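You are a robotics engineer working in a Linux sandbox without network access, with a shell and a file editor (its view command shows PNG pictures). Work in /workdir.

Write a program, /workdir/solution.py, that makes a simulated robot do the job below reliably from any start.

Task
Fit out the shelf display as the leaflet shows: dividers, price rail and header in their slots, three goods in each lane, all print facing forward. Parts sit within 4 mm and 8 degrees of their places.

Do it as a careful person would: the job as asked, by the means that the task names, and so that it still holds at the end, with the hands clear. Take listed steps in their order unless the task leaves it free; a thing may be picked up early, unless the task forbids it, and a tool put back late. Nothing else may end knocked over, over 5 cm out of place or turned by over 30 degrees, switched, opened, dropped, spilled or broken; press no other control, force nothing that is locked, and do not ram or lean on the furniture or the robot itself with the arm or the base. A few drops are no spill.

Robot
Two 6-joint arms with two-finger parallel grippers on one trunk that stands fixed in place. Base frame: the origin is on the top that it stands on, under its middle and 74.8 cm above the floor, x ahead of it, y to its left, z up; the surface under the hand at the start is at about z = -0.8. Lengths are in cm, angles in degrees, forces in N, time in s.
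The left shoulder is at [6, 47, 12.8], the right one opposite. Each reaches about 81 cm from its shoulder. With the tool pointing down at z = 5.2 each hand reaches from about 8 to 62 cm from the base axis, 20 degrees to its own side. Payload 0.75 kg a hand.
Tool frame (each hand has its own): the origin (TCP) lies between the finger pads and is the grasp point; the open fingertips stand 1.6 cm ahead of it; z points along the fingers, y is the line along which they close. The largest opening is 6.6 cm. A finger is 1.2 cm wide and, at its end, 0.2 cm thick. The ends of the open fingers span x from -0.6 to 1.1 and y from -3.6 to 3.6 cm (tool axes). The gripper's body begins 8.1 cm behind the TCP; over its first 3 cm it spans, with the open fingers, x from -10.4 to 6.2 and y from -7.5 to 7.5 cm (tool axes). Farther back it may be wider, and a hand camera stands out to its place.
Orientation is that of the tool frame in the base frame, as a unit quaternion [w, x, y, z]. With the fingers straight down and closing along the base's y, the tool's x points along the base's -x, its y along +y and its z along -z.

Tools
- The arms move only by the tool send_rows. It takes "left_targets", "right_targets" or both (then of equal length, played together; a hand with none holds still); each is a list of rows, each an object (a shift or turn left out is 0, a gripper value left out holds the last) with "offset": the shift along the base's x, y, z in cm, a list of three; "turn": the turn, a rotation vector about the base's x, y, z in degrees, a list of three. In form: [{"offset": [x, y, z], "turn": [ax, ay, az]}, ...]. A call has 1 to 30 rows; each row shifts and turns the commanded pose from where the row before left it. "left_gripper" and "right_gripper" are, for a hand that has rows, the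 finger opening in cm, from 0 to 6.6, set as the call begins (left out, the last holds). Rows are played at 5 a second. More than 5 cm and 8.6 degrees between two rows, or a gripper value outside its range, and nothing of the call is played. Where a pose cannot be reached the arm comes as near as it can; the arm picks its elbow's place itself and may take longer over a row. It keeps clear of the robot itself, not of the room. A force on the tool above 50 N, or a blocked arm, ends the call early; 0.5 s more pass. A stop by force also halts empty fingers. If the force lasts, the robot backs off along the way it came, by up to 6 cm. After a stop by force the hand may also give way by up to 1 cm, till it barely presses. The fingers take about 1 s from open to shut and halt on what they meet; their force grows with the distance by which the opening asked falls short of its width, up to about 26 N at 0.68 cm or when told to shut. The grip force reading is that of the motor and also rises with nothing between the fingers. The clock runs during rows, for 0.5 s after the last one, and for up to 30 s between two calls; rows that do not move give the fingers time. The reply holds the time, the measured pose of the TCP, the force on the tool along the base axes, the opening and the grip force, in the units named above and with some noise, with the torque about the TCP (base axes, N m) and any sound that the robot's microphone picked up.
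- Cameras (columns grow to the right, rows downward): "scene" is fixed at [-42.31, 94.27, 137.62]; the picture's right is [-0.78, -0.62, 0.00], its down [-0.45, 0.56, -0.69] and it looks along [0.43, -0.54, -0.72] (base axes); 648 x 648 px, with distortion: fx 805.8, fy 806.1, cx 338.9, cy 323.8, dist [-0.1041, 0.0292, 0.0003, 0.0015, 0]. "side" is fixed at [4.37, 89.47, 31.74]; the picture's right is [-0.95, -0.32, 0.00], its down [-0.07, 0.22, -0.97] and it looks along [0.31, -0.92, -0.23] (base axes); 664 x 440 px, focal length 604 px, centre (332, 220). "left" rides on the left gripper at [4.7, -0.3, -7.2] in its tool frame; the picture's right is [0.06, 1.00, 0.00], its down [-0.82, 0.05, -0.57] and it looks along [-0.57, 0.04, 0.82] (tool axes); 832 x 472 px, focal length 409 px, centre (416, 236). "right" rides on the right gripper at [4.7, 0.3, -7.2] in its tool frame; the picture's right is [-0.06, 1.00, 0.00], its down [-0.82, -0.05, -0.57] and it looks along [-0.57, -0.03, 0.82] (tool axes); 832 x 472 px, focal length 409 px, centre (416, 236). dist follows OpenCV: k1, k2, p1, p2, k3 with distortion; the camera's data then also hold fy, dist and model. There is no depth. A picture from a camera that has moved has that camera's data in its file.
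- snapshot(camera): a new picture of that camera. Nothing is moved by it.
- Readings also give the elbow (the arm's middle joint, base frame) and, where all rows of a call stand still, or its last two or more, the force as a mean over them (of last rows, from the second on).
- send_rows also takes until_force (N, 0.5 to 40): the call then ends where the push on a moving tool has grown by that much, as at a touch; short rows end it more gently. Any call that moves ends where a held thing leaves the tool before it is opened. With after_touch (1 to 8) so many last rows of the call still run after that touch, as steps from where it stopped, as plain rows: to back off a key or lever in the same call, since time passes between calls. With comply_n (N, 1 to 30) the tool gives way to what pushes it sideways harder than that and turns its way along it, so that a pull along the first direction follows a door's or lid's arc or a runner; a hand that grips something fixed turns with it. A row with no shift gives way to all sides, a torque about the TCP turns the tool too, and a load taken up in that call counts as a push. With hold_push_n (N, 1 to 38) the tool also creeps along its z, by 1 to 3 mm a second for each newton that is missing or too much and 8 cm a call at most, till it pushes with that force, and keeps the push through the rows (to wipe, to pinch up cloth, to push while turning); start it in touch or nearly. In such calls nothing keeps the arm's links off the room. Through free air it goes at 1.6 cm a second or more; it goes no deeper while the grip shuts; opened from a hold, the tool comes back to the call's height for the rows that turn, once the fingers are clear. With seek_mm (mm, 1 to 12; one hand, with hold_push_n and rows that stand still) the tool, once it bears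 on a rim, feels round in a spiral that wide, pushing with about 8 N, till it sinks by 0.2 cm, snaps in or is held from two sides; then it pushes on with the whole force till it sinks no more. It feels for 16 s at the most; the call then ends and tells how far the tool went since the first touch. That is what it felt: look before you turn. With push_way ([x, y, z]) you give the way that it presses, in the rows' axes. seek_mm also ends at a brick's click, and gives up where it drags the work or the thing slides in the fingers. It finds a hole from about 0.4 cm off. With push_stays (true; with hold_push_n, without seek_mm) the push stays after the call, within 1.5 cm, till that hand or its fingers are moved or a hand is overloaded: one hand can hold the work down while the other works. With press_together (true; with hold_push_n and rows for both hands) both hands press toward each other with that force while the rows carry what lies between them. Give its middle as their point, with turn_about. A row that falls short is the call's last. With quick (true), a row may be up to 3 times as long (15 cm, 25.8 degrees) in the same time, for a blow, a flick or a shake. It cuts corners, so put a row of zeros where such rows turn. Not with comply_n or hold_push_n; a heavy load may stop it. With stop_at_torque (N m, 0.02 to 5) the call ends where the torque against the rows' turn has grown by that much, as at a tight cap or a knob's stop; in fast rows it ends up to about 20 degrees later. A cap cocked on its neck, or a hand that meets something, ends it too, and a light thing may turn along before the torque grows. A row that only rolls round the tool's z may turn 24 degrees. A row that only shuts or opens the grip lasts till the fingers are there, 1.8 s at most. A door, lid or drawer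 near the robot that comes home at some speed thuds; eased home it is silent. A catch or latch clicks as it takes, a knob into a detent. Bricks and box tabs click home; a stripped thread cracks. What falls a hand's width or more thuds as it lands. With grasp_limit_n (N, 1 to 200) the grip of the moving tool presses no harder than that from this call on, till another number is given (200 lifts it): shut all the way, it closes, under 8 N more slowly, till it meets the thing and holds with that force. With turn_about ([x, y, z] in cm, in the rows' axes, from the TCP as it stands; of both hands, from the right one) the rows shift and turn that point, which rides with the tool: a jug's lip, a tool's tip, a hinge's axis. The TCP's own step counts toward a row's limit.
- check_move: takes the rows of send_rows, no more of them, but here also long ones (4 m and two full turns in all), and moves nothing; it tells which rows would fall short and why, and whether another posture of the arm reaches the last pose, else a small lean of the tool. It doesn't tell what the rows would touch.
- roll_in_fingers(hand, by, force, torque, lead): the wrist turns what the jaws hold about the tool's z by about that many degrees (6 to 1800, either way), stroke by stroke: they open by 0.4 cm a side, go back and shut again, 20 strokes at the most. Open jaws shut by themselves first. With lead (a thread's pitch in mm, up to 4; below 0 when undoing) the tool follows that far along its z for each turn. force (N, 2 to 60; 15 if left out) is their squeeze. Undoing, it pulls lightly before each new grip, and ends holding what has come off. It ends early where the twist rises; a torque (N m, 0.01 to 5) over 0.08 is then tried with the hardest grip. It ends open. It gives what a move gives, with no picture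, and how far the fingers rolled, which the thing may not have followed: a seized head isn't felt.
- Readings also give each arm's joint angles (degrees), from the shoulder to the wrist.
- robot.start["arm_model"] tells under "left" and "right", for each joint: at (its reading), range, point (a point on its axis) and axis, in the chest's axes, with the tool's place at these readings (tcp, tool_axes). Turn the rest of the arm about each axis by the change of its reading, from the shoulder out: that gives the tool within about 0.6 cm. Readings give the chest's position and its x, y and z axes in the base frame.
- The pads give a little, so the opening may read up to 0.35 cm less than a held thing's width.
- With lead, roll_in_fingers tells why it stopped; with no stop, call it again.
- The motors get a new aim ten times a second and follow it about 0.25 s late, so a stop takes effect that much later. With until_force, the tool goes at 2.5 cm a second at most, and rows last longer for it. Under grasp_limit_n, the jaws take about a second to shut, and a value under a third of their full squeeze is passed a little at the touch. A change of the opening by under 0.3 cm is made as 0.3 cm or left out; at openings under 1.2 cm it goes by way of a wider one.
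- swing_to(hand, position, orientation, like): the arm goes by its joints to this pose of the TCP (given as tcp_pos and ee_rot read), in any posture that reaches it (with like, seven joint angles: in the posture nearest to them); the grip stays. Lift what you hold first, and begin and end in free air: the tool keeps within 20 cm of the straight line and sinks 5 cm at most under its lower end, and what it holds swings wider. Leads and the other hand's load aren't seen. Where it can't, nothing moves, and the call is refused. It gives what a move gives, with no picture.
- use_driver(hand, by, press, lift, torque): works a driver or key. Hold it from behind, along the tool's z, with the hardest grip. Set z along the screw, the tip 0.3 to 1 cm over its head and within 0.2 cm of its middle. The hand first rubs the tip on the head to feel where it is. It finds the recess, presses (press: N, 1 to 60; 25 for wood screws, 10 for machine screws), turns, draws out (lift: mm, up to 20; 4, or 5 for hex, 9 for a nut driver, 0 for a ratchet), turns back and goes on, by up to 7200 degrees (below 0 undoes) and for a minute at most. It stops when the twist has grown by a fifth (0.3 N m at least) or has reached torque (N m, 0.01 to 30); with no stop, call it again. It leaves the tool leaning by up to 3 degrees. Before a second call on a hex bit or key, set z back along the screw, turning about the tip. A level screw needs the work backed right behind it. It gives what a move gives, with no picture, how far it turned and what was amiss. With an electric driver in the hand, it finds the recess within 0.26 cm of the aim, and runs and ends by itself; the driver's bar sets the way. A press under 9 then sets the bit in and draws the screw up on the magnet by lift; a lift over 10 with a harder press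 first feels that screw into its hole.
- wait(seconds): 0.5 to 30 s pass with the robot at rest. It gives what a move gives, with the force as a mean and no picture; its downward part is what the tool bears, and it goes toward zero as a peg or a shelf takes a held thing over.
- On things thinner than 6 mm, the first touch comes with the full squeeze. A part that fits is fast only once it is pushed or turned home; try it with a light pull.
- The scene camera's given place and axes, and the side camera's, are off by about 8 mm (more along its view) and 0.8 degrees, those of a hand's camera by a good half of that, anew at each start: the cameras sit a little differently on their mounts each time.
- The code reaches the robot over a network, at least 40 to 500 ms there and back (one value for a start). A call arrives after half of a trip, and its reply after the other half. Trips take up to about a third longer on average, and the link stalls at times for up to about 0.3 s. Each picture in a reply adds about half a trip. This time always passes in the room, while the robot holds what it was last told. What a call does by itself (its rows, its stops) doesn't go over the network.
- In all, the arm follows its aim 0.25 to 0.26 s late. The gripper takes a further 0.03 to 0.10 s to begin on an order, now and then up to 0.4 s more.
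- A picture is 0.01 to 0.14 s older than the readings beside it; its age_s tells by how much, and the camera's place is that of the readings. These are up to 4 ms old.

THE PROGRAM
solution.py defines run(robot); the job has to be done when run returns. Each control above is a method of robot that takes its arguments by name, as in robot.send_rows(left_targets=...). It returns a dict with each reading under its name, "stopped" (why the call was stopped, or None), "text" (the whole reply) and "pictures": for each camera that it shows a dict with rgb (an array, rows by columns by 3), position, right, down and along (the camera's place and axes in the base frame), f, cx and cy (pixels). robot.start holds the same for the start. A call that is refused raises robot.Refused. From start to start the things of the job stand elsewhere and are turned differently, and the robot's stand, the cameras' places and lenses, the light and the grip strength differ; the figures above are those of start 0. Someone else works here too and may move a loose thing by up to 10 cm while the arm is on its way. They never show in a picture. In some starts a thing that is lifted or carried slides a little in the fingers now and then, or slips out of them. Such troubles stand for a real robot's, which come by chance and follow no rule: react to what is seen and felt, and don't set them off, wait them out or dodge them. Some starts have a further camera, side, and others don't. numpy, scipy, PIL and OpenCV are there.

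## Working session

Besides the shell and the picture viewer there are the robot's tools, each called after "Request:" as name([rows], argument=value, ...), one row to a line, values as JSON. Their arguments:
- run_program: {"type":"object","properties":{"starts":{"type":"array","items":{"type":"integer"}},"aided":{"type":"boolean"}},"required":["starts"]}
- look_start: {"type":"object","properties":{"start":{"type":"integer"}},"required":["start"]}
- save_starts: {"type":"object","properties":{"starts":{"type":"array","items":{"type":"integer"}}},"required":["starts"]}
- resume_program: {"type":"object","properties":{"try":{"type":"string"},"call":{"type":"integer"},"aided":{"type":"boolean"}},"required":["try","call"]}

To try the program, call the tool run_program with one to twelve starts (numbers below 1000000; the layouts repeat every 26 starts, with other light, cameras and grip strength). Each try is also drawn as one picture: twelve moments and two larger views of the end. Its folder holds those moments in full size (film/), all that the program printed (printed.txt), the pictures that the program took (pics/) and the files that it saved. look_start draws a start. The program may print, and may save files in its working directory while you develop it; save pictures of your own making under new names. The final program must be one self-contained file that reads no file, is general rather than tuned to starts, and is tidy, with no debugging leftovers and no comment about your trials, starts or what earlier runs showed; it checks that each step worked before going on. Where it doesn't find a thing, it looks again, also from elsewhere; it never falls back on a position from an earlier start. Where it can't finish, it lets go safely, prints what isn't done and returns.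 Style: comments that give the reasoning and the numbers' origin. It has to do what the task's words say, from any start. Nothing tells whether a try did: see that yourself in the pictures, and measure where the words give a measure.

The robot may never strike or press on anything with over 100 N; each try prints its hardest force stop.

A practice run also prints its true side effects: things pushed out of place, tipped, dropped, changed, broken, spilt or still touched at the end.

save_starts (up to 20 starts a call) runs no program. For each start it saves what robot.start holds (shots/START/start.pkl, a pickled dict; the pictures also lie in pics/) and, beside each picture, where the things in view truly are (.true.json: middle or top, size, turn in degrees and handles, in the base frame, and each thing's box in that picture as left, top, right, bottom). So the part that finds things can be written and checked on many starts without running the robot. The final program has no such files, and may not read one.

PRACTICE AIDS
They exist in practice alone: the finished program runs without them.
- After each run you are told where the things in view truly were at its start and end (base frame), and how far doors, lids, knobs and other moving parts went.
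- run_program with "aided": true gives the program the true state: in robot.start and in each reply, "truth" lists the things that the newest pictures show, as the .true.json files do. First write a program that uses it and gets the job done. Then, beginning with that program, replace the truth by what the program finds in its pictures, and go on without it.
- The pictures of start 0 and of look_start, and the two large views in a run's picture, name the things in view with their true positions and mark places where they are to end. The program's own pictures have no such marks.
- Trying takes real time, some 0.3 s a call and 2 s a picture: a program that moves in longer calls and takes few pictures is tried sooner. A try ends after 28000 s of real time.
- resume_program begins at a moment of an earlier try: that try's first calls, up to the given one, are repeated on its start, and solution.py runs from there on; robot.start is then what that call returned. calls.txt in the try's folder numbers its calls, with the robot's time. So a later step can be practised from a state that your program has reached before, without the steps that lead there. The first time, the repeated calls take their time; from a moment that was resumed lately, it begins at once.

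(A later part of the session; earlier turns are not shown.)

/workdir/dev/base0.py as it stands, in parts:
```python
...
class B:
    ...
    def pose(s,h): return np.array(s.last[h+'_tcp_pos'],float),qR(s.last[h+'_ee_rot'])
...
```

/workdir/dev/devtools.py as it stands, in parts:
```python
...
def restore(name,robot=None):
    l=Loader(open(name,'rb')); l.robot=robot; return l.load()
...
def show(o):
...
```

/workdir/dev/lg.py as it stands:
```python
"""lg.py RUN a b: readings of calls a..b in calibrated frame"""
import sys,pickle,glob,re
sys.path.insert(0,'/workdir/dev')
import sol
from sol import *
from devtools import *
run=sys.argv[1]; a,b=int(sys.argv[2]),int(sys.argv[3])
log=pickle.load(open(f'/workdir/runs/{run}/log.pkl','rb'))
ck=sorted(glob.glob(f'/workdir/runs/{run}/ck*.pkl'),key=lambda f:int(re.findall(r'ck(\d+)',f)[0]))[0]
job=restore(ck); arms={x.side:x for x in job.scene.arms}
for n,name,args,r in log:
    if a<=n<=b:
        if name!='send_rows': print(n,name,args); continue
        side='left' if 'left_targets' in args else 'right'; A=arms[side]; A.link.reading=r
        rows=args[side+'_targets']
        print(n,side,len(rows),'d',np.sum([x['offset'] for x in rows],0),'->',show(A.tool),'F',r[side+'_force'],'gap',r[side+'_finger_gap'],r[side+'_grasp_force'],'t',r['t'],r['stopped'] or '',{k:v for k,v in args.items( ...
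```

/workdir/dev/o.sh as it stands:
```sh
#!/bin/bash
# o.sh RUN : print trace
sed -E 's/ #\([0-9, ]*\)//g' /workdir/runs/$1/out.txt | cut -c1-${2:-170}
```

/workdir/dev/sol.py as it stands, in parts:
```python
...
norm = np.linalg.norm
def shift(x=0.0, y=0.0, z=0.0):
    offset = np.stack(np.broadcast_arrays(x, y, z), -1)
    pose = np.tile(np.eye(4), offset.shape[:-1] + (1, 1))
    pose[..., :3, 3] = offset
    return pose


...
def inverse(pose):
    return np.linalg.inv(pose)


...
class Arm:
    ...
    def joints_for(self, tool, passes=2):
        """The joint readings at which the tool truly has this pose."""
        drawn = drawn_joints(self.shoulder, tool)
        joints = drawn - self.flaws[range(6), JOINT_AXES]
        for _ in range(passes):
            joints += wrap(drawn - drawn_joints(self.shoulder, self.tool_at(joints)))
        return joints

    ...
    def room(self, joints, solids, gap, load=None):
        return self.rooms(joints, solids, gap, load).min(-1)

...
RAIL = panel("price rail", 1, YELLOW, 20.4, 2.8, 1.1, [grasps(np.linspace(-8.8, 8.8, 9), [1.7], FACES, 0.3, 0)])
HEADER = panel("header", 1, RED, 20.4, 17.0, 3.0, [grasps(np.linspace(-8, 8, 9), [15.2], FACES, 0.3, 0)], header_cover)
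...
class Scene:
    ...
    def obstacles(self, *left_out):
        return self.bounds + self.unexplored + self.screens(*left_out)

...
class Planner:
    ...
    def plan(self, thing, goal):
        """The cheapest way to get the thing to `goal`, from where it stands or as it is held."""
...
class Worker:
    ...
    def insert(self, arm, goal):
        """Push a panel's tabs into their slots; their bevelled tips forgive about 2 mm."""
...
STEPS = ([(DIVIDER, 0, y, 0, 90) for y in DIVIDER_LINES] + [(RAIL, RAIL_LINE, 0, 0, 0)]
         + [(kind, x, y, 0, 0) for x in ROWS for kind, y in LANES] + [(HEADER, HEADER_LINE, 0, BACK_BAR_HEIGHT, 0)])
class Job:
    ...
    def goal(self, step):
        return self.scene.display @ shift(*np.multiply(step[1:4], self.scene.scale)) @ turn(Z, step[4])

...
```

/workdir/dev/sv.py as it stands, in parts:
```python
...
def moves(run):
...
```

```bash
cd /workdir/dev && for s in 9 3 17 7 21; do echo == $s; ./o.sh 022_start$s 200 | grep -E "^(OFF|SETBACK|calls)"; done
```

```text
== 9
OFF divider [ 0.01 -0.01  0.15 -0.13 -1.   -0.15]
OFF divider [-0.02 -0.01  0.02 -0.13  0.23 -0.01]
OFF divider [-0.02 -0.02 -0.14 -0.04  0.14 -0.3 ]
OFF divider [-0.03  0.04 -0.2  -0.31 -0.1   0.01]
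SETBACK 253 the left arm stopped: stopped in row 8 (left hand): the force on the tool passed its limit at 69 N (the readings are from after the stop); the commanded pose is now the measured one
SETBACK 339 the tabs of the price rail miss their slots
OFF price rail [ 0.08  0.04  0.06 -0.08 -1.21 -0.04]
SETBACK 448 the fingers found no hold on a box
SETBACK 548 the fingers found no hold on a box
SETBACK 659 not found: 1 x box
calls 659 t 1485.9 real 862 cpu 40
== 3
OFF divider [ 0.09 -0.06  0.05 -0.27  0.   -0.1 ]
OFF divider [-0.04 -0.08  0.07 -0.12 -0.05 -0.14]
OFF divider [ 0.07  0.07  0.01  0.02  0.13 -0.09]
OFF divider [-0.04  0.03  0.03  0.12  0.2  -0.01]
SETBACK 249 the left arm stopped: stopped in row 10 (left hand): the force on the tool passed its limit at 50 N (the readings are from after the stop); the commanded pose is now the measured one
SETBACK 282 something holds the right hand up
SETBACK 297 something holds the right hand up
calls 297 t 697.7 real 439 cpu 20
== 17
OFF divider [ 0.03 -0.08 -0.12 -0.46 -0.01  0.06]
OFF divider [ 0.02 -0.04 -0.14 -0.18  0.15 -0.06]
SETBACK 213 something holds the left hand up
OFF divider [ 0.05  0.05 -0.08 -0.62 -0.64 -0.07]
OFF divider [ 0.1  -0.14 -0.14 -0.13 -0.26 -0.07]
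SETBACK 335 the left arm stopped: stopped in row 11 (left hand): the force on the tool passed its limit at 63 N (the readings are from after the stop); the commanded pose is now the measured one
SETBACK 345 the left arm stopped: stopped in row 12 (left hand): the force on the tool passed its limit at 59 N (the readings are from after the stop); the commanded pose is now the measured one
SETBACK 355 the left arm stopped: stopped in row 11 (left hand): the force on the tool passed its limit at 58 N (the readings are from after the stop); the commanded pose is now the measured one
calls 355 t 761.7 real 471 cpu 28
== 7
OFF divider [ 0.04  0.01 -0.03 -0.27  0.08 -0.07]
SETBACK 181 the divider does not go into its slots
SETBACK 218 the divider does not go into its slots
OFF divider [ 0.02  0.09  0.   -0.12 -0.94 -0.18]
OFF divider [-0.02  0.08 -0.02  0.06  0.02  0.09]
OFF divider [ 0.03  0.07 -0.15 -0.2  -0.11  0.01]
SETBACK 454 the tabs of the price rail miss their slots
SETBACK 457 no way to get a price rail to its place
SETBACK 458 no way to get a price rail to its place
calls 458 t 894.6 real 597 cpu 25
== 21
OFF divider [-0.02 -0.01  0.03  0.11  0.32 -0.03]
OFF divider [ 0.02 -0.07 -0.01 -0.13 -0.05 -0.14]
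SETBACK 306 the tabs of the divider miss their slots
OFF divider [ 0.1  -0.09  0.03 -0.52  2.87 -0.08]
OFF divider [ 0.05  0.08 -0.05 -0.01  0.11 -0.07]
OFF price rail [-0.02 -0.01  0.04 -0.15  0.61  0.04]
OFF box [-0.09  0.05  0.   -0.01 -0.02  1.54]
OFF bottle [ 0.03  0.06  0.09  0.02 -0.01 -1.77]
OFF can [ 0.08  0.19  0.03 -0.   -0.02  2.43]
OFF box [ 0.14 -0.09 -0.03  0.   -0.04  0.53]
OFF bottle [-0.07  0.03  0.09 -0.01  0.04 -0.25]
OFF can [ 0.03  0.02  0.05 -0.02 -0.02  0.83]
OFF box [ 0.13 -0.14 -0.    0.   -0.03  0.13]
OFF bottle [ 0.1  -0.03  0.06 -0.02 -0.07 -2.47]
OFF can [-0.04  0.12  0.08 -0.03  0.06  1.43]
SETBACK 936 the tabs of the header miss their slots
SETBACK 996 the tabs of the header miss their slots
SETBACK 1018 the header does not go into its slots
calls 1018 t 1977.7 real 1321 cpu 49
```

```bash
cd /workdir/dev && ./o.sh 022_start17 220 | awk '/^CK.*rail/{f=1} f' | head -16; python lg.py 022_start17 290 330 | cut -c1-200 | grep left
```

```text
CK 327 [price rail,-8.096,0,0,0] t 701.5
 327-327   choose price rail <24.60 -10.38 1.46 h-13.1 l0.0> -> price rail<45.85 14.47 1.38 h-13.2 l2.1> 
 327-329    look left [18,34] -> [329_left] 
 329-332    look left [18,34] -> [332_left] 
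 332-332    locate price rail<45.85 14.47 1.38 h-13.2 l2.1> [329_left,332_left] [35] -> [0.714,0.714] <45.86 14.46 1.45 h-13.1 l1.5> 
 327-332   inspect price rail<45.85 14.47 1.38 h-13.2 l2.1> -> None 
 332-332   plan price rail<45.86 14.46 1.45 h-13.1 l1.5> <24.60 -10.38 1.46 h-13.1 l0.0> -> [10.514,[left,<0.00 9.16 1.94 h90.0 l140.0>,0.288,2.151],<32.24 -17.75 20.12 h-7.9 l2.9>,[right,<0.00 -0.35 2.33 h0.0 l180.0>,0.
 332-334    come_over left <47.89 23.40 3.36 h81.0 l139.8> -> None 
 332-335   pick price rail<45.86 14.46 1.45 h-13.1 l1.5> [left,<0.00 9.16 1.94 h90.0 l140.0>,0.288,2.151] -> !! Setback('the left arm stopped: stopped in row 11 (left hand): the force on the tool passed its limit at 63 N
 327-335  advance [price rail,-8.096,0,0,0] -> !! Setback('the left arm stopped: stopped in row 11 (left hand): the force on the tool passed its limit at 63 N (the readings are from after the stop); the commanded pose is
SETBACK 335 the left arm stopped: stopped in row 11 (left hand): the force on the tool passed its limit at 63 N (the readings are from after the stop); the commanded pose is now the measured one
 336-338   rise left -> None 
 338-338   rise right -> None 
 335-338  recover  -> None 
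CK 338 [price rail,-8.096,0,0,0] t 726.2
 338-338   choose price rail <24.60 -10.38 1.46 h-13.1 l0.0> -> price rail<45.86 14.46 1.45 h-13.1 l1.5> 
292 left 30 d [13.34 34.81 12.92] -> <47.47 31.17 30.42 h11.1 l168.5> F [5.6, -2.6, 2.8] gap 1.58 0.0 t 629.2   
293 left 11 d [-2.07  8.49  2.72] -> <45.54 39.57 33.39 h-43.3 l168.6> F [5.2, -1.4, 3.5] gap 1.58 0.0 t 632.0   
308 left 1 d [0. 0. 0.] -> <45.38 39.53 33.40 h-45.5 l168.5> F [0.3, -0.4, 0.1] gap 6.6 0.1 t 669.4  {'left_gripper': 6.6} 
309 left 20 d [-11.48 -23.23 -11.57] -> <34.01 16.92 23.02 h-162.0 l145.8> F [0.8, -0.9, 1.7] gap 6.6 0.1 t 674.2   
310 snapshot {'camera': 'left'}
317 snapshot {'camera': 'left'}
328 left 9 d [ 9.13  9.48 -1.7 ] -> <42.33 26.07 20.46 h-177.7 l169.0> F [-4.3, 1.0, -2.0] gap 6.6 0.0 t 704.1   
329 snapshot {'camera': 'left'}
330 left 30 d [ -7.34 -21.65   3.46] -> <35.42 5.12 23.04 h-140.4 l153.3> F [-0.5, 0.4, 0.5] gap 6.6 0.1 t 710.9   
```

```bash
cd /workdir/dev && python lg.py 022_start17 333 338 | cut -c1-200 ; ./o.sh 022_start9 250 | awk '/^CK.*rail/{f=1} f' | head -10;  python lg.py 022_start9 250 254 | cut -c1-150; ./o.sh 022_start3 250 | awk '/^CK.*rail/{f=1} f' | head -10; python lg.py 022_start3 246 250 | cut -c1-150; cat > t15.py <<'E'
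import sys; sys.path.insert(0,'/workdir/dev')
from sol import *; from devtools import *
j=restore('/workdir/runs/022_start17/ck335.pkl'); s=j.scene; L,R=s.arms
rail=[t for t in s.things if t.kind is RAIL][0]; hd=[t for t in s.things if t.kind is HEADER][0]
print(show(rail),show(hd),show(inverse(rail.pose)@hd.pose))
p=j.planner.plan(rail,j.goal(STEPS[4])); print(show(p)); print(p.first.grasp)
tools=shift(z=np.arange(22.))@rail.pose@p.first.grasp
for g in (1.1,6.6): print(L.room(np.nan_to_num(L.joints_for(tools)),s.obstacles(),g))
E
python t15.py
```

```text
333 left 14 d [12.61 18.82  1.05] -> <47.89 23.43 25.27 h81.4 l140.2> F [-5.2, -0.4, -2.7] gap 6.6 0.0 t 715.4   
334 left 5 d [-0.21  0.01 -3.53] -> <47.98 23.29 22.38 h81.4 l139.6> F [1.2, -0.7, 2.0] gap 6.6 0.1 t 717.0   
335 left 14 d [ -0.46  -0.33 -14.66] -> <47.54 22.87 15.71 h91.6 l136.6> F [-3.6, 1.5, -1.4] gap 6.2 0.0 t 719.7 stopped in row 11 (left hand): the force on the tool passed its limit at 63 N (the read
336 wait {'seconds': 1.5}
337 left 11 d [0.38 0.   5.99] -> <48.07 22.70 20.70 h96.5 l136.2> F [-0.6, 0.3, -1.7] gap 6.17 0.0 t 724.6   
338 left 5 d [0.05 0.19 2.  ] -> <48.16 22.71 22.76 h97.5 l136.3> F [-0.3, -0.2, -1.6] gap 6.17 0.1 t 726.2   
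CK 244 [price rail,-8.096,0,0,0] t 596.4
 244-244   choose price rail <25.58 -0.69 1.57 h3.8 l0.0> -> price rail<38.83 30.26 1.61 h3.9 l1.3> 
 244-246    look left [18,34] -> [246_left] 
 246-250    look left [18,34] -> [250_left] 
 250-250    locate price rail<38.83 30.26 1.61 h3.9 l1.3> [246_left,250_left] [35] -> [0.440,0.440] <38.93 29.30 1.45 h4.0 l1.8> 
 244-250   inspect price rail<38.83 30.26 1.61 h3.9 l1.3> -> None 
 250-250   plan price rail<38.93 29.30 1.45 h4.0 l1.8> <25.58 -0.69 1.57 h3.8 l0.0> -> [9.013,[left,<0.00 7.45 1.90 h90.0 l130.0>,0.304,1.210],<37.95 -13.48 19.83 h16.1 l3.9>,[right,<0.00 -0.35 2.42 h0.0 l180.0>,0.304,0.000]] 
 250-252    come_over left <38.34 36.73 3.33 h97.8 l129.8> -> None 
 250-253   pick price rail<38.93 29.30 1.45 h4.0 l1.8> [left,<0.00 7.45 1.90 h90.0 l130.0>,0.304,1.210] -> !! Setback('the left arm stopped: stopped in row 8 (left hand): the force on the tool passed its limit at 69 N (the readings are from after the
 244-253  advance [price rail,-8.096,0,0,0] -> !! Setback('the left arm stopped: stopped in row 8 (left hand): the force on the tool passed its limit at 69 N (the readings are from after the stop); the commanded pose is now the measured one') 
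250 snapshot {'camera': 'left'}
251 left 13 d [-3.88 -3.63 10.75] -> <37.46 42.67 28.76 h99.1 l129.8> F [3.6, 2.2, 0.6] gap 6.61 0.1 t 613.3   
252 left 7 d [ 0.97 -5.98 -5.91] -> <38.48 36.79 23.11 h97.5 l129.5> F [-0.3, -0.2, 0.8] gap 6.61 0.0 t 615.4   
253 left 15 d [ -0.25  -0.01 -15.48] -> <38.58 36.78 20.23 h107.7 l126.6> F [-2.4, -0.1, -1.6] gap 6.23 0.1 t 617.6 stopped in row 8 (left hand): the 
254 wait {'seconds': 1.5}
CK 240 [price rail,-8.096,0,0,0] t 559.1
 240-240   choose price rail <26.13 2.43 1.38 h5.0 l0.0> -> price rail<38.97 32.64 1.42 h5.1 l0.6> 
 240-242    look left [18,34] -> [242_left] 
 242-246    look left [18,34] -> [246_left] 
 246-246    locate price rail<38.97 32.64 1.42 h5.1 l0.6> [242_left,246_left] [35] -> [0.427,0.427] <38.98 32.74 1.29 h4.9 l0.0> 
 240-246   inspect price rail<38.97 32.64 1.42 h5.1 l0.6> -> None 
 246-246   plan price rail<38.98 32.74 1.29 h4.9 l0.0> <26.13 2.43 1.38 h5.0 l0.0> -> [9.989,[left,<0.00 7.61 1.95 h90.0 l130.0>,0.311,1.210],<36.61 -2.91 20.77 h-2.3 l15.0>,[right,<0.00 -0.47 2.39 h-90.0 l170.0>,0.311,0.000]] 
 246-248    come_over left <38.33 40.32 3.23 h94.9 l130.0> -> None 
 246-249   pick price rail<38.98 32.74 1.29 h4.9 l0.0> [left,<0.00 7.61 1.95 h90.0 l130.0>,0.311,1.210] -> !! Setback('the left arm stopped: stopped in row 10 (left hand): the force on the tool passed its limit at 50 N (the readings are from after th
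 240-249  advance [price rail,-8.096,0,0,0] -> !! Setback('the left arm stopped: stopped in row 10 (left hand): the force on the tool passed its limit at 50 N (the readings are from after the stop); the commanded pose is now the measured one') 
246 snapshot {'camera': 'left'}
247 left 18 d [-0.92 -5.71  3.56] -> <38.22 40.46 27.17 h94.3 l130.3> F [-2.7, -1.6, -1.6] gap 6.57 0.1 t 577.7   
248 left 5 d [-0.09 -0.27 -3.43] -> <38.33 40.44 24.17 h94.2 l130.1> F [0.0, 0.5, 1.3] gap 6.57 0.0 t 579.4   
249 left 15 d [  0.27   0.05 -16.54] -> <37.95 40.27 16.09 h98.6 l128.8> F [-3.4, -0.9, 2.7] gap 6.51 0.0 t 581.9 stopped in row 10 (left hand): the f
250 wait {'seconds': 1.5}
price rail<45.86 14.46 1.45 h-13.1 l1.5> header<50.29 13.49 3.39 h-13.2 l0.2> <4.59 0.05 1.82 h-0.1 l1.3>
[10.461,[left,<0.00 9.16 1.94 h90.0 l140.0>,0.288,2.151],<24.68 -11.10 18.77 h-2.1 l0.3>,[right,<0.00 -0.35 2.33 h0.0 l180.0>,0.288,0.000]]
[[-0.   -1.   -0.    0.  ]
 [-0.77  0.   -0.64  9.16]
 [ 0.64  0.   -0.77  1.94]
 [ 0.    0.    0.    1.  ]]
[0.41 0.38 0.35 1.   1.39 1.39 1.39 1.38 1.38 1.38 1.37 1.37 1.39 1.77 1.97 2.13 2.53 2.74 3.   3.   3.   3.  ]
[-0.98 -0.1  -0.06 -0.07 -0.07 -0.07 -0.08 -0.08 -0.08 -0.09 -0.09 -0.09 -0.1  -0.1  -0.1  -0.11  0.21  0.31  0.97  1.69  2.6   3.  ]
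```

```bash
cd /workdir/dev && sed -i 's/sed -E .*out.txt/sed -E "s\/ #\\([0-9, ]*\\)\/\/g; s\/ -> None\/\/; \/ (snap|choose|inspect|watch|measure_hold|last_look|release|advance|come_over) \/d" \/workdir\/runs\/$1\/out.txt/' o.sh && cat o.sh && ./o.sh 022_start3 230 | awk '/^SETBACK 249/{f=1} /^Trace/{f=0} f' | head -50;  python lg.py 022_start3 260 282 | cut -c1-130
```

```text
#!/bin/bash
# o.sh RUN : print trace
sed -E "s/ #\([0-9, ]*\)//g; s/ -> None//; / (snap|choose|inspect|watch|measure_hold|last_look|release|advance|come_over) /d" /workdir/runs/$1/out.txt | cut -c1-${2:-170}
SETBACK 249 the left arm stopped: stopped in row 10 (left hand): the force on the tool passed its limit at 50 N (the readings are from after the stop); the commanded pose is now the measured one
 250-252   rise left 
 252-252   rise right 
 249-252  recover  
CK 252 [price rail,-8.096,0,0,0] t 589.0
 252-254    look left [18,34] -> [254_left] 
 254-256    look left [18,34] -> [256_left] 
 256-256    locate price rail<38.98 32.74 1.29 h4.9 l0.0> [254_left,256_left] [35] -> [0.773,0.773] <38.93 32.73 1.43 h4.8 l0.6> 
 256-256   plan price rail<38.93 32.73 1.43 h4.8 l0.6> <26.13 2.43 1.38 h5.0 l0.0> -> [9.843,[left,<0.00 7.61 1.95 h90.0 l130.0>,0.311,1.210],<32.35 -0.15 21.14 h-4.6 l11.0>,[right,<0.00 -0.47 2.39 h-90.0 l170.0>,0.311,0.000]] 
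 261-261     locate price rail<38.93 32.73 1.43 h4.8 l0.6> [261_left] [35] -> [0.382,0.382] <38.92 32.55 1.44 h4.7 l0.6> 
 265-266    close_on price rail<38.92 32.55 1.44 h4.7 l0.6> [left,<0.00 7.61 1.95 h90.0 l130.0>,0.311,1.210] 
 266-268    rise left 
 256-268   pick price rail<38.93 32.73 1.43 h4.8 l0.6> [left,<0.00 7.61 1.95 h90.0 l130.0>,0.311,1.210] 
 268-268   plan price rail<38.86 32.51 17.92 h4.6 l1.1> <26.13 2.43 1.38 h5.0 l0.0> -> [6.941,[left,<0.00 7.61 1.95 h90.0 l130.0>,0.311,1.210],<29.05 2.89 19.27 h-5.1 l6.7>,[right,<0.00 -0.47 2.39 h-90.0 l170.0>,0.311,0.000]] 
 271-275     look right [17,36] -> [275_right] 
 275-275     locate price rail<29.30 3.21 18.37 h-5.1 l8.3> [271_left,275_right] [35] -> [0.586,0.586] <29.32 3.19 18.28 h-5.2 l8.2> 
 278-278     locate price rail<29.32 3.19 18.28 h-5.2 l8.2> [278_right] [35] -> [0.486,0.486] <29.32 3.03 18.26 h-5.1 l8.2> 
 268-282   hand_over price rail<38.86 32.51 17.92 h4.6 l1.1> [6.941,[left,<0.00 7.61 1.95 h90.0 l130.0>,0.311,1.210],<29.05 2.89 19.27 h-5.1 l6.7>,[right,<0.00 -0.47 2.39 h-90.0 l170.0>,0.311,0.000]] -> !! Setback('something holds
SETBACK 282 something holds the right hand up
 283-284   rise left 
 284-285   rise right 
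 282-285  recover  
CK 285 [price rail,-8.096,0,0,0] t 668.2
 285-285   plan price rail<29.22 3.49 18.66 h-5.3 l9.3> <26.13 2.43 1.38 h5.0 l0.0> -> [6.717,[left,<-0.02 7.64 2.02 h89.5 l130.0>,0.311,1.210],<24.96 -2.74 22.20 h-5.6 l9.9>,[right,<0.00 -0.47 2.39 h-90.0 l170.0>,0.311,0.000]] 
 285-286    park right 
 288-291     look right [17,36] -> [291_right] 
 291-291     locate price rail<25.09 -2.39 21.50 h-5.5 l11.1> [288_left,291_right] [35] -> [0.606,0.606] <25.11 -2.26 21.47 h-5.5 l11.2> 
 293-293     locate price rail<25.11 -2.26 21.47 h-5.5 l11.2> [293_right] [35] -> [0.488,0.488] <25.10 -2.43 21.43 h-5.5 l11.2> 
 285-297   hand_over price rail<29.22 3.49 18.66 h-5.3 l9.3> [6.717,[left,<-0.02 7.64 2.02 h89.5 l130.0>,0.311,1.210],<24.96 -2.74 22.20 h-5.6 l9.9>,[right,<0.00 -0.47 2.39 h-90.0 l170.0>,0.311,0.000]] -> !! Setback('something hol
SETBACK 297 something holds the right hand up
260 left 15 d [  0.03  -0.33 -15.23] -> <37.61 39.95 8.37 h95.9 l129.4> F [-12.2, 0.7, 9.2] gap 6.37 0.0 t 610.5   
261 snapshot {'camera': 'left'}
262 left 1 d [0. 0. 0.] -> <37.97 40.07 7.92 h95.9 l129.6> F [0.1, -0.4, 0.3] gap 2.0 0.1 t 612.3  {'left_gripper': 2.011442405857
263 left 6 d [ 0.63 -0.07 -1.14] -> <38.35 39.99 6.81 h95.7 l129.9> F [-2.2, -0.7, 0.9] gap 2.0 0.1 t 614.1   
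264 left 8 d [-0.31  0.25 -3.7 ] -> <38.43 40.15 3.32 h96.4 l129.9> F [0.5, 0.6, 2.1] gap 2.0 0.1 t 616.4   
265 left 5 d [0.1  0.09 0.11] -> <38.22 40.16 3.24 h95.4 l129.8> F [-0.4, 0.1, 0.7] gap 2.0 0.1 t 618.1   
266 left 1 d [0. 0. 0.] -> <38.23 40.21 3.26 h95.6 l129.9> F [-0.4, -0.5, 0.0] gap 0.2 28.2 t 619.4  {'grasp_limit_n': 200, 'left_
267 left 11 d [ 0.   -0.13  4.4 ] -> <38.19 40.24 7.01 h93.8 l129.9> F [-0.4, -0.1, -3.6] gap 0.2 28.0 t 622.3   
268 left 13 d [-0.21 -0.05 12.93] -> <38.29 40.10 19.86 h92.2 l130.0> F [0.1, -0.2, -2.4] gap 0.2 27.8 t 625.6   
269 left 19 d [ -8.18 -24.58   7.51] -> <30.61 15.56 27.18 h83.3 l138.5> F [1.5, -0.2, -1.4] gap 0.2 28.0 t 630.4   
270 left 8 d [-0.56 -5.34 -6.71] -> <29.97 10.43 21.39 h83.3 l138.3> F [-0.3, 0.3, 0.9] gap 0.2 27.8 t 632.7   
271 snapshot {'camera': 'left'}
272 right 6 d [ 0.33 -0.01  1.77] -> <37.65 -3.73 24.03 h127.8 l143.4> F [-3.6, -4.2, -2.4] gap 6.6 0.0 t 635.0   
273 right 22 d [-13.64   3.77   8.97] -> <24.00 0.32 30.74 h-122.7 l142.4> F [-0.6, -1.2, -3.5] gap 6.6 0.1 t 640.0   
274 right 5 d [-0.01  0.36 -3.37] -> <23.92 0.74 27.43 h-122.3 l142.1> F [0.5, 6.3, 2.9] gap 6.6 0.0 t 641.8   
275 snapshot {'camera': 'right'}
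276 right 30 d [ 3.56  0.1  -3.5 ] -> <27.05 0.59 25.14 h86.3 l160.9> F [-2.1, -3.4, -1.8] gap 6.6 0.0 t 649.0   
277 right 22 d [1.94 0.09 0.25] -> <29.11 0.81 25.85 h-99.5 l160.0> F [-2.1, -3.9, -2.6] gap 6.6 0.0 t 654.0   
278 snapshot {'camera': 'right'}
279 right 1 d [0. 0. 0.] -> <29.07 0.80 25.91 h-98.2 l160.1> F [-2.4, -5.3, -3.7] gap 1.95 0.1 t 655.9  {'right_gripper': 2.0} 
280 right 10 d [-0.18  1.92 -6.42] -> <29.50 2.47 20.01 h-97.4 l160.8> F [0.4, 0.8, 0.2] gap 1.95 0.0 t 658.6   
281 right 5 d [0.4  0.08 0.52] -> <29.56 2.55 19.99 h-97.9 l160.8> F [-3.2, -5.1, -2.0] gap 1.95 0.0 t 660.3   
282 right 5 d [ 0.03 -0.01  0.33] -> <29.53 2.58 20.04 h-96.5 l160.8> F [-3.0, -3.3, -2.6] gap 1.95 0.1 t 662.0   
```

```bash
cd /workdir/dev && cat > sv4.py <<'E'
from sv import *
for r in (9,3,17,7,21):
    M=[m for m in moves(f'022_start{r}') if m['rows']>=5]
    for name,sel in (('empty',lambda g:g>6.3 or 1.2<g<2.2),('goods',lambda g:4<g<5.4)):
        F=np.array([m['F'] for m in M if sel(m['gap'])]).reshape(-1,3)
        if len(F): print(r,name,len(F),'xy',np.percentile(norm(F[:,:2],axis=1),[50,90,99,100]),'z',np.percentile(F[:,2],[0,1,10,50,90,99,100]))
E
python sv4.py; ./o.sh 022_start9 230 | awk '/^CK.*box/{f=1} /^Trace/{f=0} f' | head -60
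```

```text
9 empty 249 xy [3.22 6.51 8.4  9.88] z [-5.   -4.41 -2.62  0.6   2.2   3.9   4.4 ]
9 goods 47 xy [3.01 6.05 7.4  7.64] z [-4.3  -4.3  -3.28 -1.3   1.1   4.82  6.8 ]
3 empty 115 xy [ 2.51  5.57  8.08 12.22] z [-4.   -3.59 -2.6   0.5   2.42  3.73  9.2 ]
17 empty 124 xy [ 2.7   6.19  8.1  10.02] z [-4.2  -3.35 -2.7   0.05  2.2   3.18  3.5 ]
7 empty 126 xy [2.69 5.28 8.52 8.96] z [-4.   -3.68 -2.5   0.6   2.15  3.48  6.4 ]
21 empty 283 xy [3.55 6.04 8.27 8.68] z [-5.8  -4.25 -2.7   0.7   2.4   4.56  6.6 ]
21 goods 109 xy [ 2.06  8.25 10.72 11.37] z [-9.   -8.7  -6.82 -2.8   1.    3.24  3.5 ]
CK 363 [box,5.130,-6.600,0,0] t 830.1
 363-363    plan box<26.83 -23.83 0.03 h165.1 l0.2> <39.40 -6.47 1.57 h3.8 l0.0> -> [1.358,[right,<0.00 -0.57 7.94 h-90.0 l160.0>,4.662,0.000],None,None] 
 363-363    plan box<34.67 -18.13 -0.03 h-139.7 l0.1> <39.40 -6.47 1.57 h3.8 l0.0> -> [1.593,[right,<0.00 -0.57 7.94 h-90.0 l160.0>,4.662,0.000],None,None] 
 363-363    plan box<44.56 -22.26 -0.05 h-55.2 l0.1> <39.40 -6.47 1.57 h3.8 l0.0> -> [0.954,[right,<-0.57 0.00 7.94 h180.0 l160.0>,5.270,0.000],None,None] 
 363-365    look right [18,34] -> [365_right] 
 365-367    look right [18,34] -> [367_right] 
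 367-367    locate box<44.56 -22.26 -0.05 h-55.2 l0.1> [365_right,367_right] [35] -> [0.688,0.153] <44.52 -22.23 0.05 h-54.3 l0.0> 
 367-367   plan box<44.52 -22.23 0.05 h-54.3 l0.0> <39.40 -6.47 1.57 h3.8 l0.0> -> [0.950,[right,<-0.57 0.00 7.94 h180.0 l160.0>,5.270,0.000],None,None] 
 372-372     locate box<44.52 -22.23 0.05 h-54.3 l0.0> [372_right] [35] -> [0.664,0.664] <44.58 -22.26 0.05 h-54.5 l0.0> 
 375-376    close_on box<44.58 -22.26 0.05 h-54.5 l0.0> [right,<-0.57 0.00 7.94 h180.0 l160.0>,5.270,0.000] 
 376-378    rise right 
 367-378   pick box<44.52 -22.23 0.05 h-54.3 l0.0> [right,<-0.57 0.00 7.94 h180.0 l160.0>,5.270,0.000] 
 378-378   plan box<44.27 -22.32 16.80 h-54.5 l1.2> <39.40 -6.47 1.57 h3.8 l0.0> -> [0.568,[right,<-0.57 0.00 7.94 h180.0 l160.0>,5.270,0.000],None,None] 
 381-383      look left [17,36] -> [383_left] 
 384-384      locate box<37.53 -6.86 8.84 h3.7 l0.6> [383_left,384_right] [35] -> [0.442,0.442] <37.84 -7.21 8.94 h4.4 l2.0> 
 378-384    bring right <39.40 -6.47 1.57 h3.8 l0.0> <37.40 -6.60 9.07 h3.8 l0.0> -> [left,right] 
 384-385    put right <38.80 -6.51 7.37 h3.8 l0.0> 0.200 
 385-386    put right <39.40 -6.47 5.07 h3.8 l0.0> 
 389-389     locate box<39.51 -6.62 2.34 h3.9 l0.3> [388_left,389_right] [35] -> [0.392,0.392] <39.64 -6.00 2.31 h3.3 l1.6> 
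 389-390    put right <39.40 -6.47 1.97 h3.8 l0.0> 
 392-394    rise right 
 378-394   set_down right <39.40 -6.47 1.57 h3.8 l0.0> 2.000 
 394-397    look right [18,34] -> [397_right] 
 397-399    look right [18,34] -> [399_right] 
 399-399    locate box<39.40 -6.47 1.57 h3.8 l0.0> [397_right,399_right] [35] -> [0.413,0.025] <39.27 -6.80 1.59 h3.6 l0.0> 
 399-401    look right [18,34] -> [401_right] 
 401-401    locate box<39.40 -6.47 1.57 h3.8 l0.0> [397_right,399_right,401_right] [35] -> [0.469,0.076] <39.22 -6.08 1.59 h3.2 l0.1> 
 401-401   plan box<39.22 -6.08 1.59 h3.2 l0.1> <39.40 -6.47 1.57 h3.8 l0.0> -> [0.753,[right,<0.00 -0.57 7.94 h-90.0 l160.0>,4.662,0.000],None,None] 
 405-405     locate box<39.22 -6.08 1.59 h3.2 l0.1> [405_right] [35] -> [0.467,0.467] <39.27 -6.17 1.59 h3.3 l0.1> 
 413-414    close_on box<39.27 -6.17 1.59 h3.3 l0.1> [right,<0.00 -0.57 7.94 h-90.0 l160.0>,4.662,0.000] 
 414-416    rise right 
 401-416   pick box<39.22 -6.08 1.59 h3.2 l0.1> [right,<0.00 -0.57 7.94 h-90.0 l160.0>,4.662,0.000] 
 416-416   plan box<39.21 -6.31 16.30 h2.6 l0.5> <39.40 -6.47 1.57 h3.8 l0.0> -> [0.404,[right,<0.00 -0.57 7.94 h-90.0 l160.0>,4.662,0.000],None,None] 
 418-420      look left [17,36] -> [420_left] 
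 421-421      locate box<37.65 -6.61 9.24 h3.6 l0.4> [420_left,421_right] [35] -> [0.307,0.307] <37.98 -6.60 9.35 h4.3 l4.7> 
 416-421    bring right <39.40 -6.47 1.57 h3.8 l0.0> <37.40 -6.60 9.07 h3.8 l0.0> -> [left,right] 
 421-423    put right <38.80 -6.51 7.37 h3.8 l0.0> 0.200 
 423-425    put right <39.40 -6.47 5.07 h3.8 l0.0> 
 428-428     locate box<39.43 -6.26 2.40 h4.0 l0.2> [427_left,428_right] [35] -> [0.331,0.331] <39.52 -7.30 2.52 h3.1 l5.8> 
 428-431    put right <39.40 -6.47 1.97 h3.8 l0.0> 
 433-435    rise right 
 416-435   set_down right <39.40 -6.47 1.57 h3.8 l0.0> 2.000 
 435-438    look right [18,34] -> [438_right] 
 438-440    look right [18,34] -> [440_right] 
 440-440    locate box<39.40 -6.47 1.57 h3.8 l0.0> [438_right,440_right] [35] -> [0.371,0.036] <39.21 -5.29 1.58 h4.7 l0.0> 
 440-440   plan box<39.21 -5.29 1.58 h4.7 l0.0> <39.40 -6.47 1.57 h3.8 l0.0> -> [0.788,[right,<0.00 -0.57 7.94 h-90.0 l160.0>,4.662,0.000],None,None] 
 443-443     locate box<39.21 -5.29 1.58 h4.7 l0.0> [443_right] [35] -> [0.329,0.329] <39.28 -5.41 1.58 h4.5 l0.0> 
 446-448    close_on box<39.28 -5.41 1.58 h4.5 l0.0> [right,<0.00 -0.57 7.94 h-90.0 l160.0>,4.662,0.000] -> !! Setback('the fingers found no hold on a box') 
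 440-448   pick box<39.21 -5.29 1.58 h4.7 l0.0> [right,<0.00 -0.57 7.94 h-90.0 l160.0>,4.662,0.000] -> !! Setback('the fingers found no hold on a box') 
SETBACK 448 the fingers found no hold on a box
 449-449   rise left 
 449-451   rise right 
 448-451  recover  
CK 451 [box,5.130,-6.600,0,0] t 1018.0
 451-453    look right [18,34] -> [453_right] 
 453-456    look right [18,34] -> [456_right] 
 456-456    locate box<39.28 -5.41 1.58 h4.5 l0.0> [453_right,456_right] [35] -> [0.390,0.012] <39.57 -5.34 1.63 h4.5 l0.1> 
 456-458    look right [18,34] -> [458_right] 
 458-458    locate box<39.28 -5.41 1.58 h4.5 l0.0> [453_right,456_right,458_right] [35] -> [0.381,0.009] <39.16 -5.17 1.27 h-175.0 l0.0> 
 458-460    look right [18,34] -> [460_right] 
```

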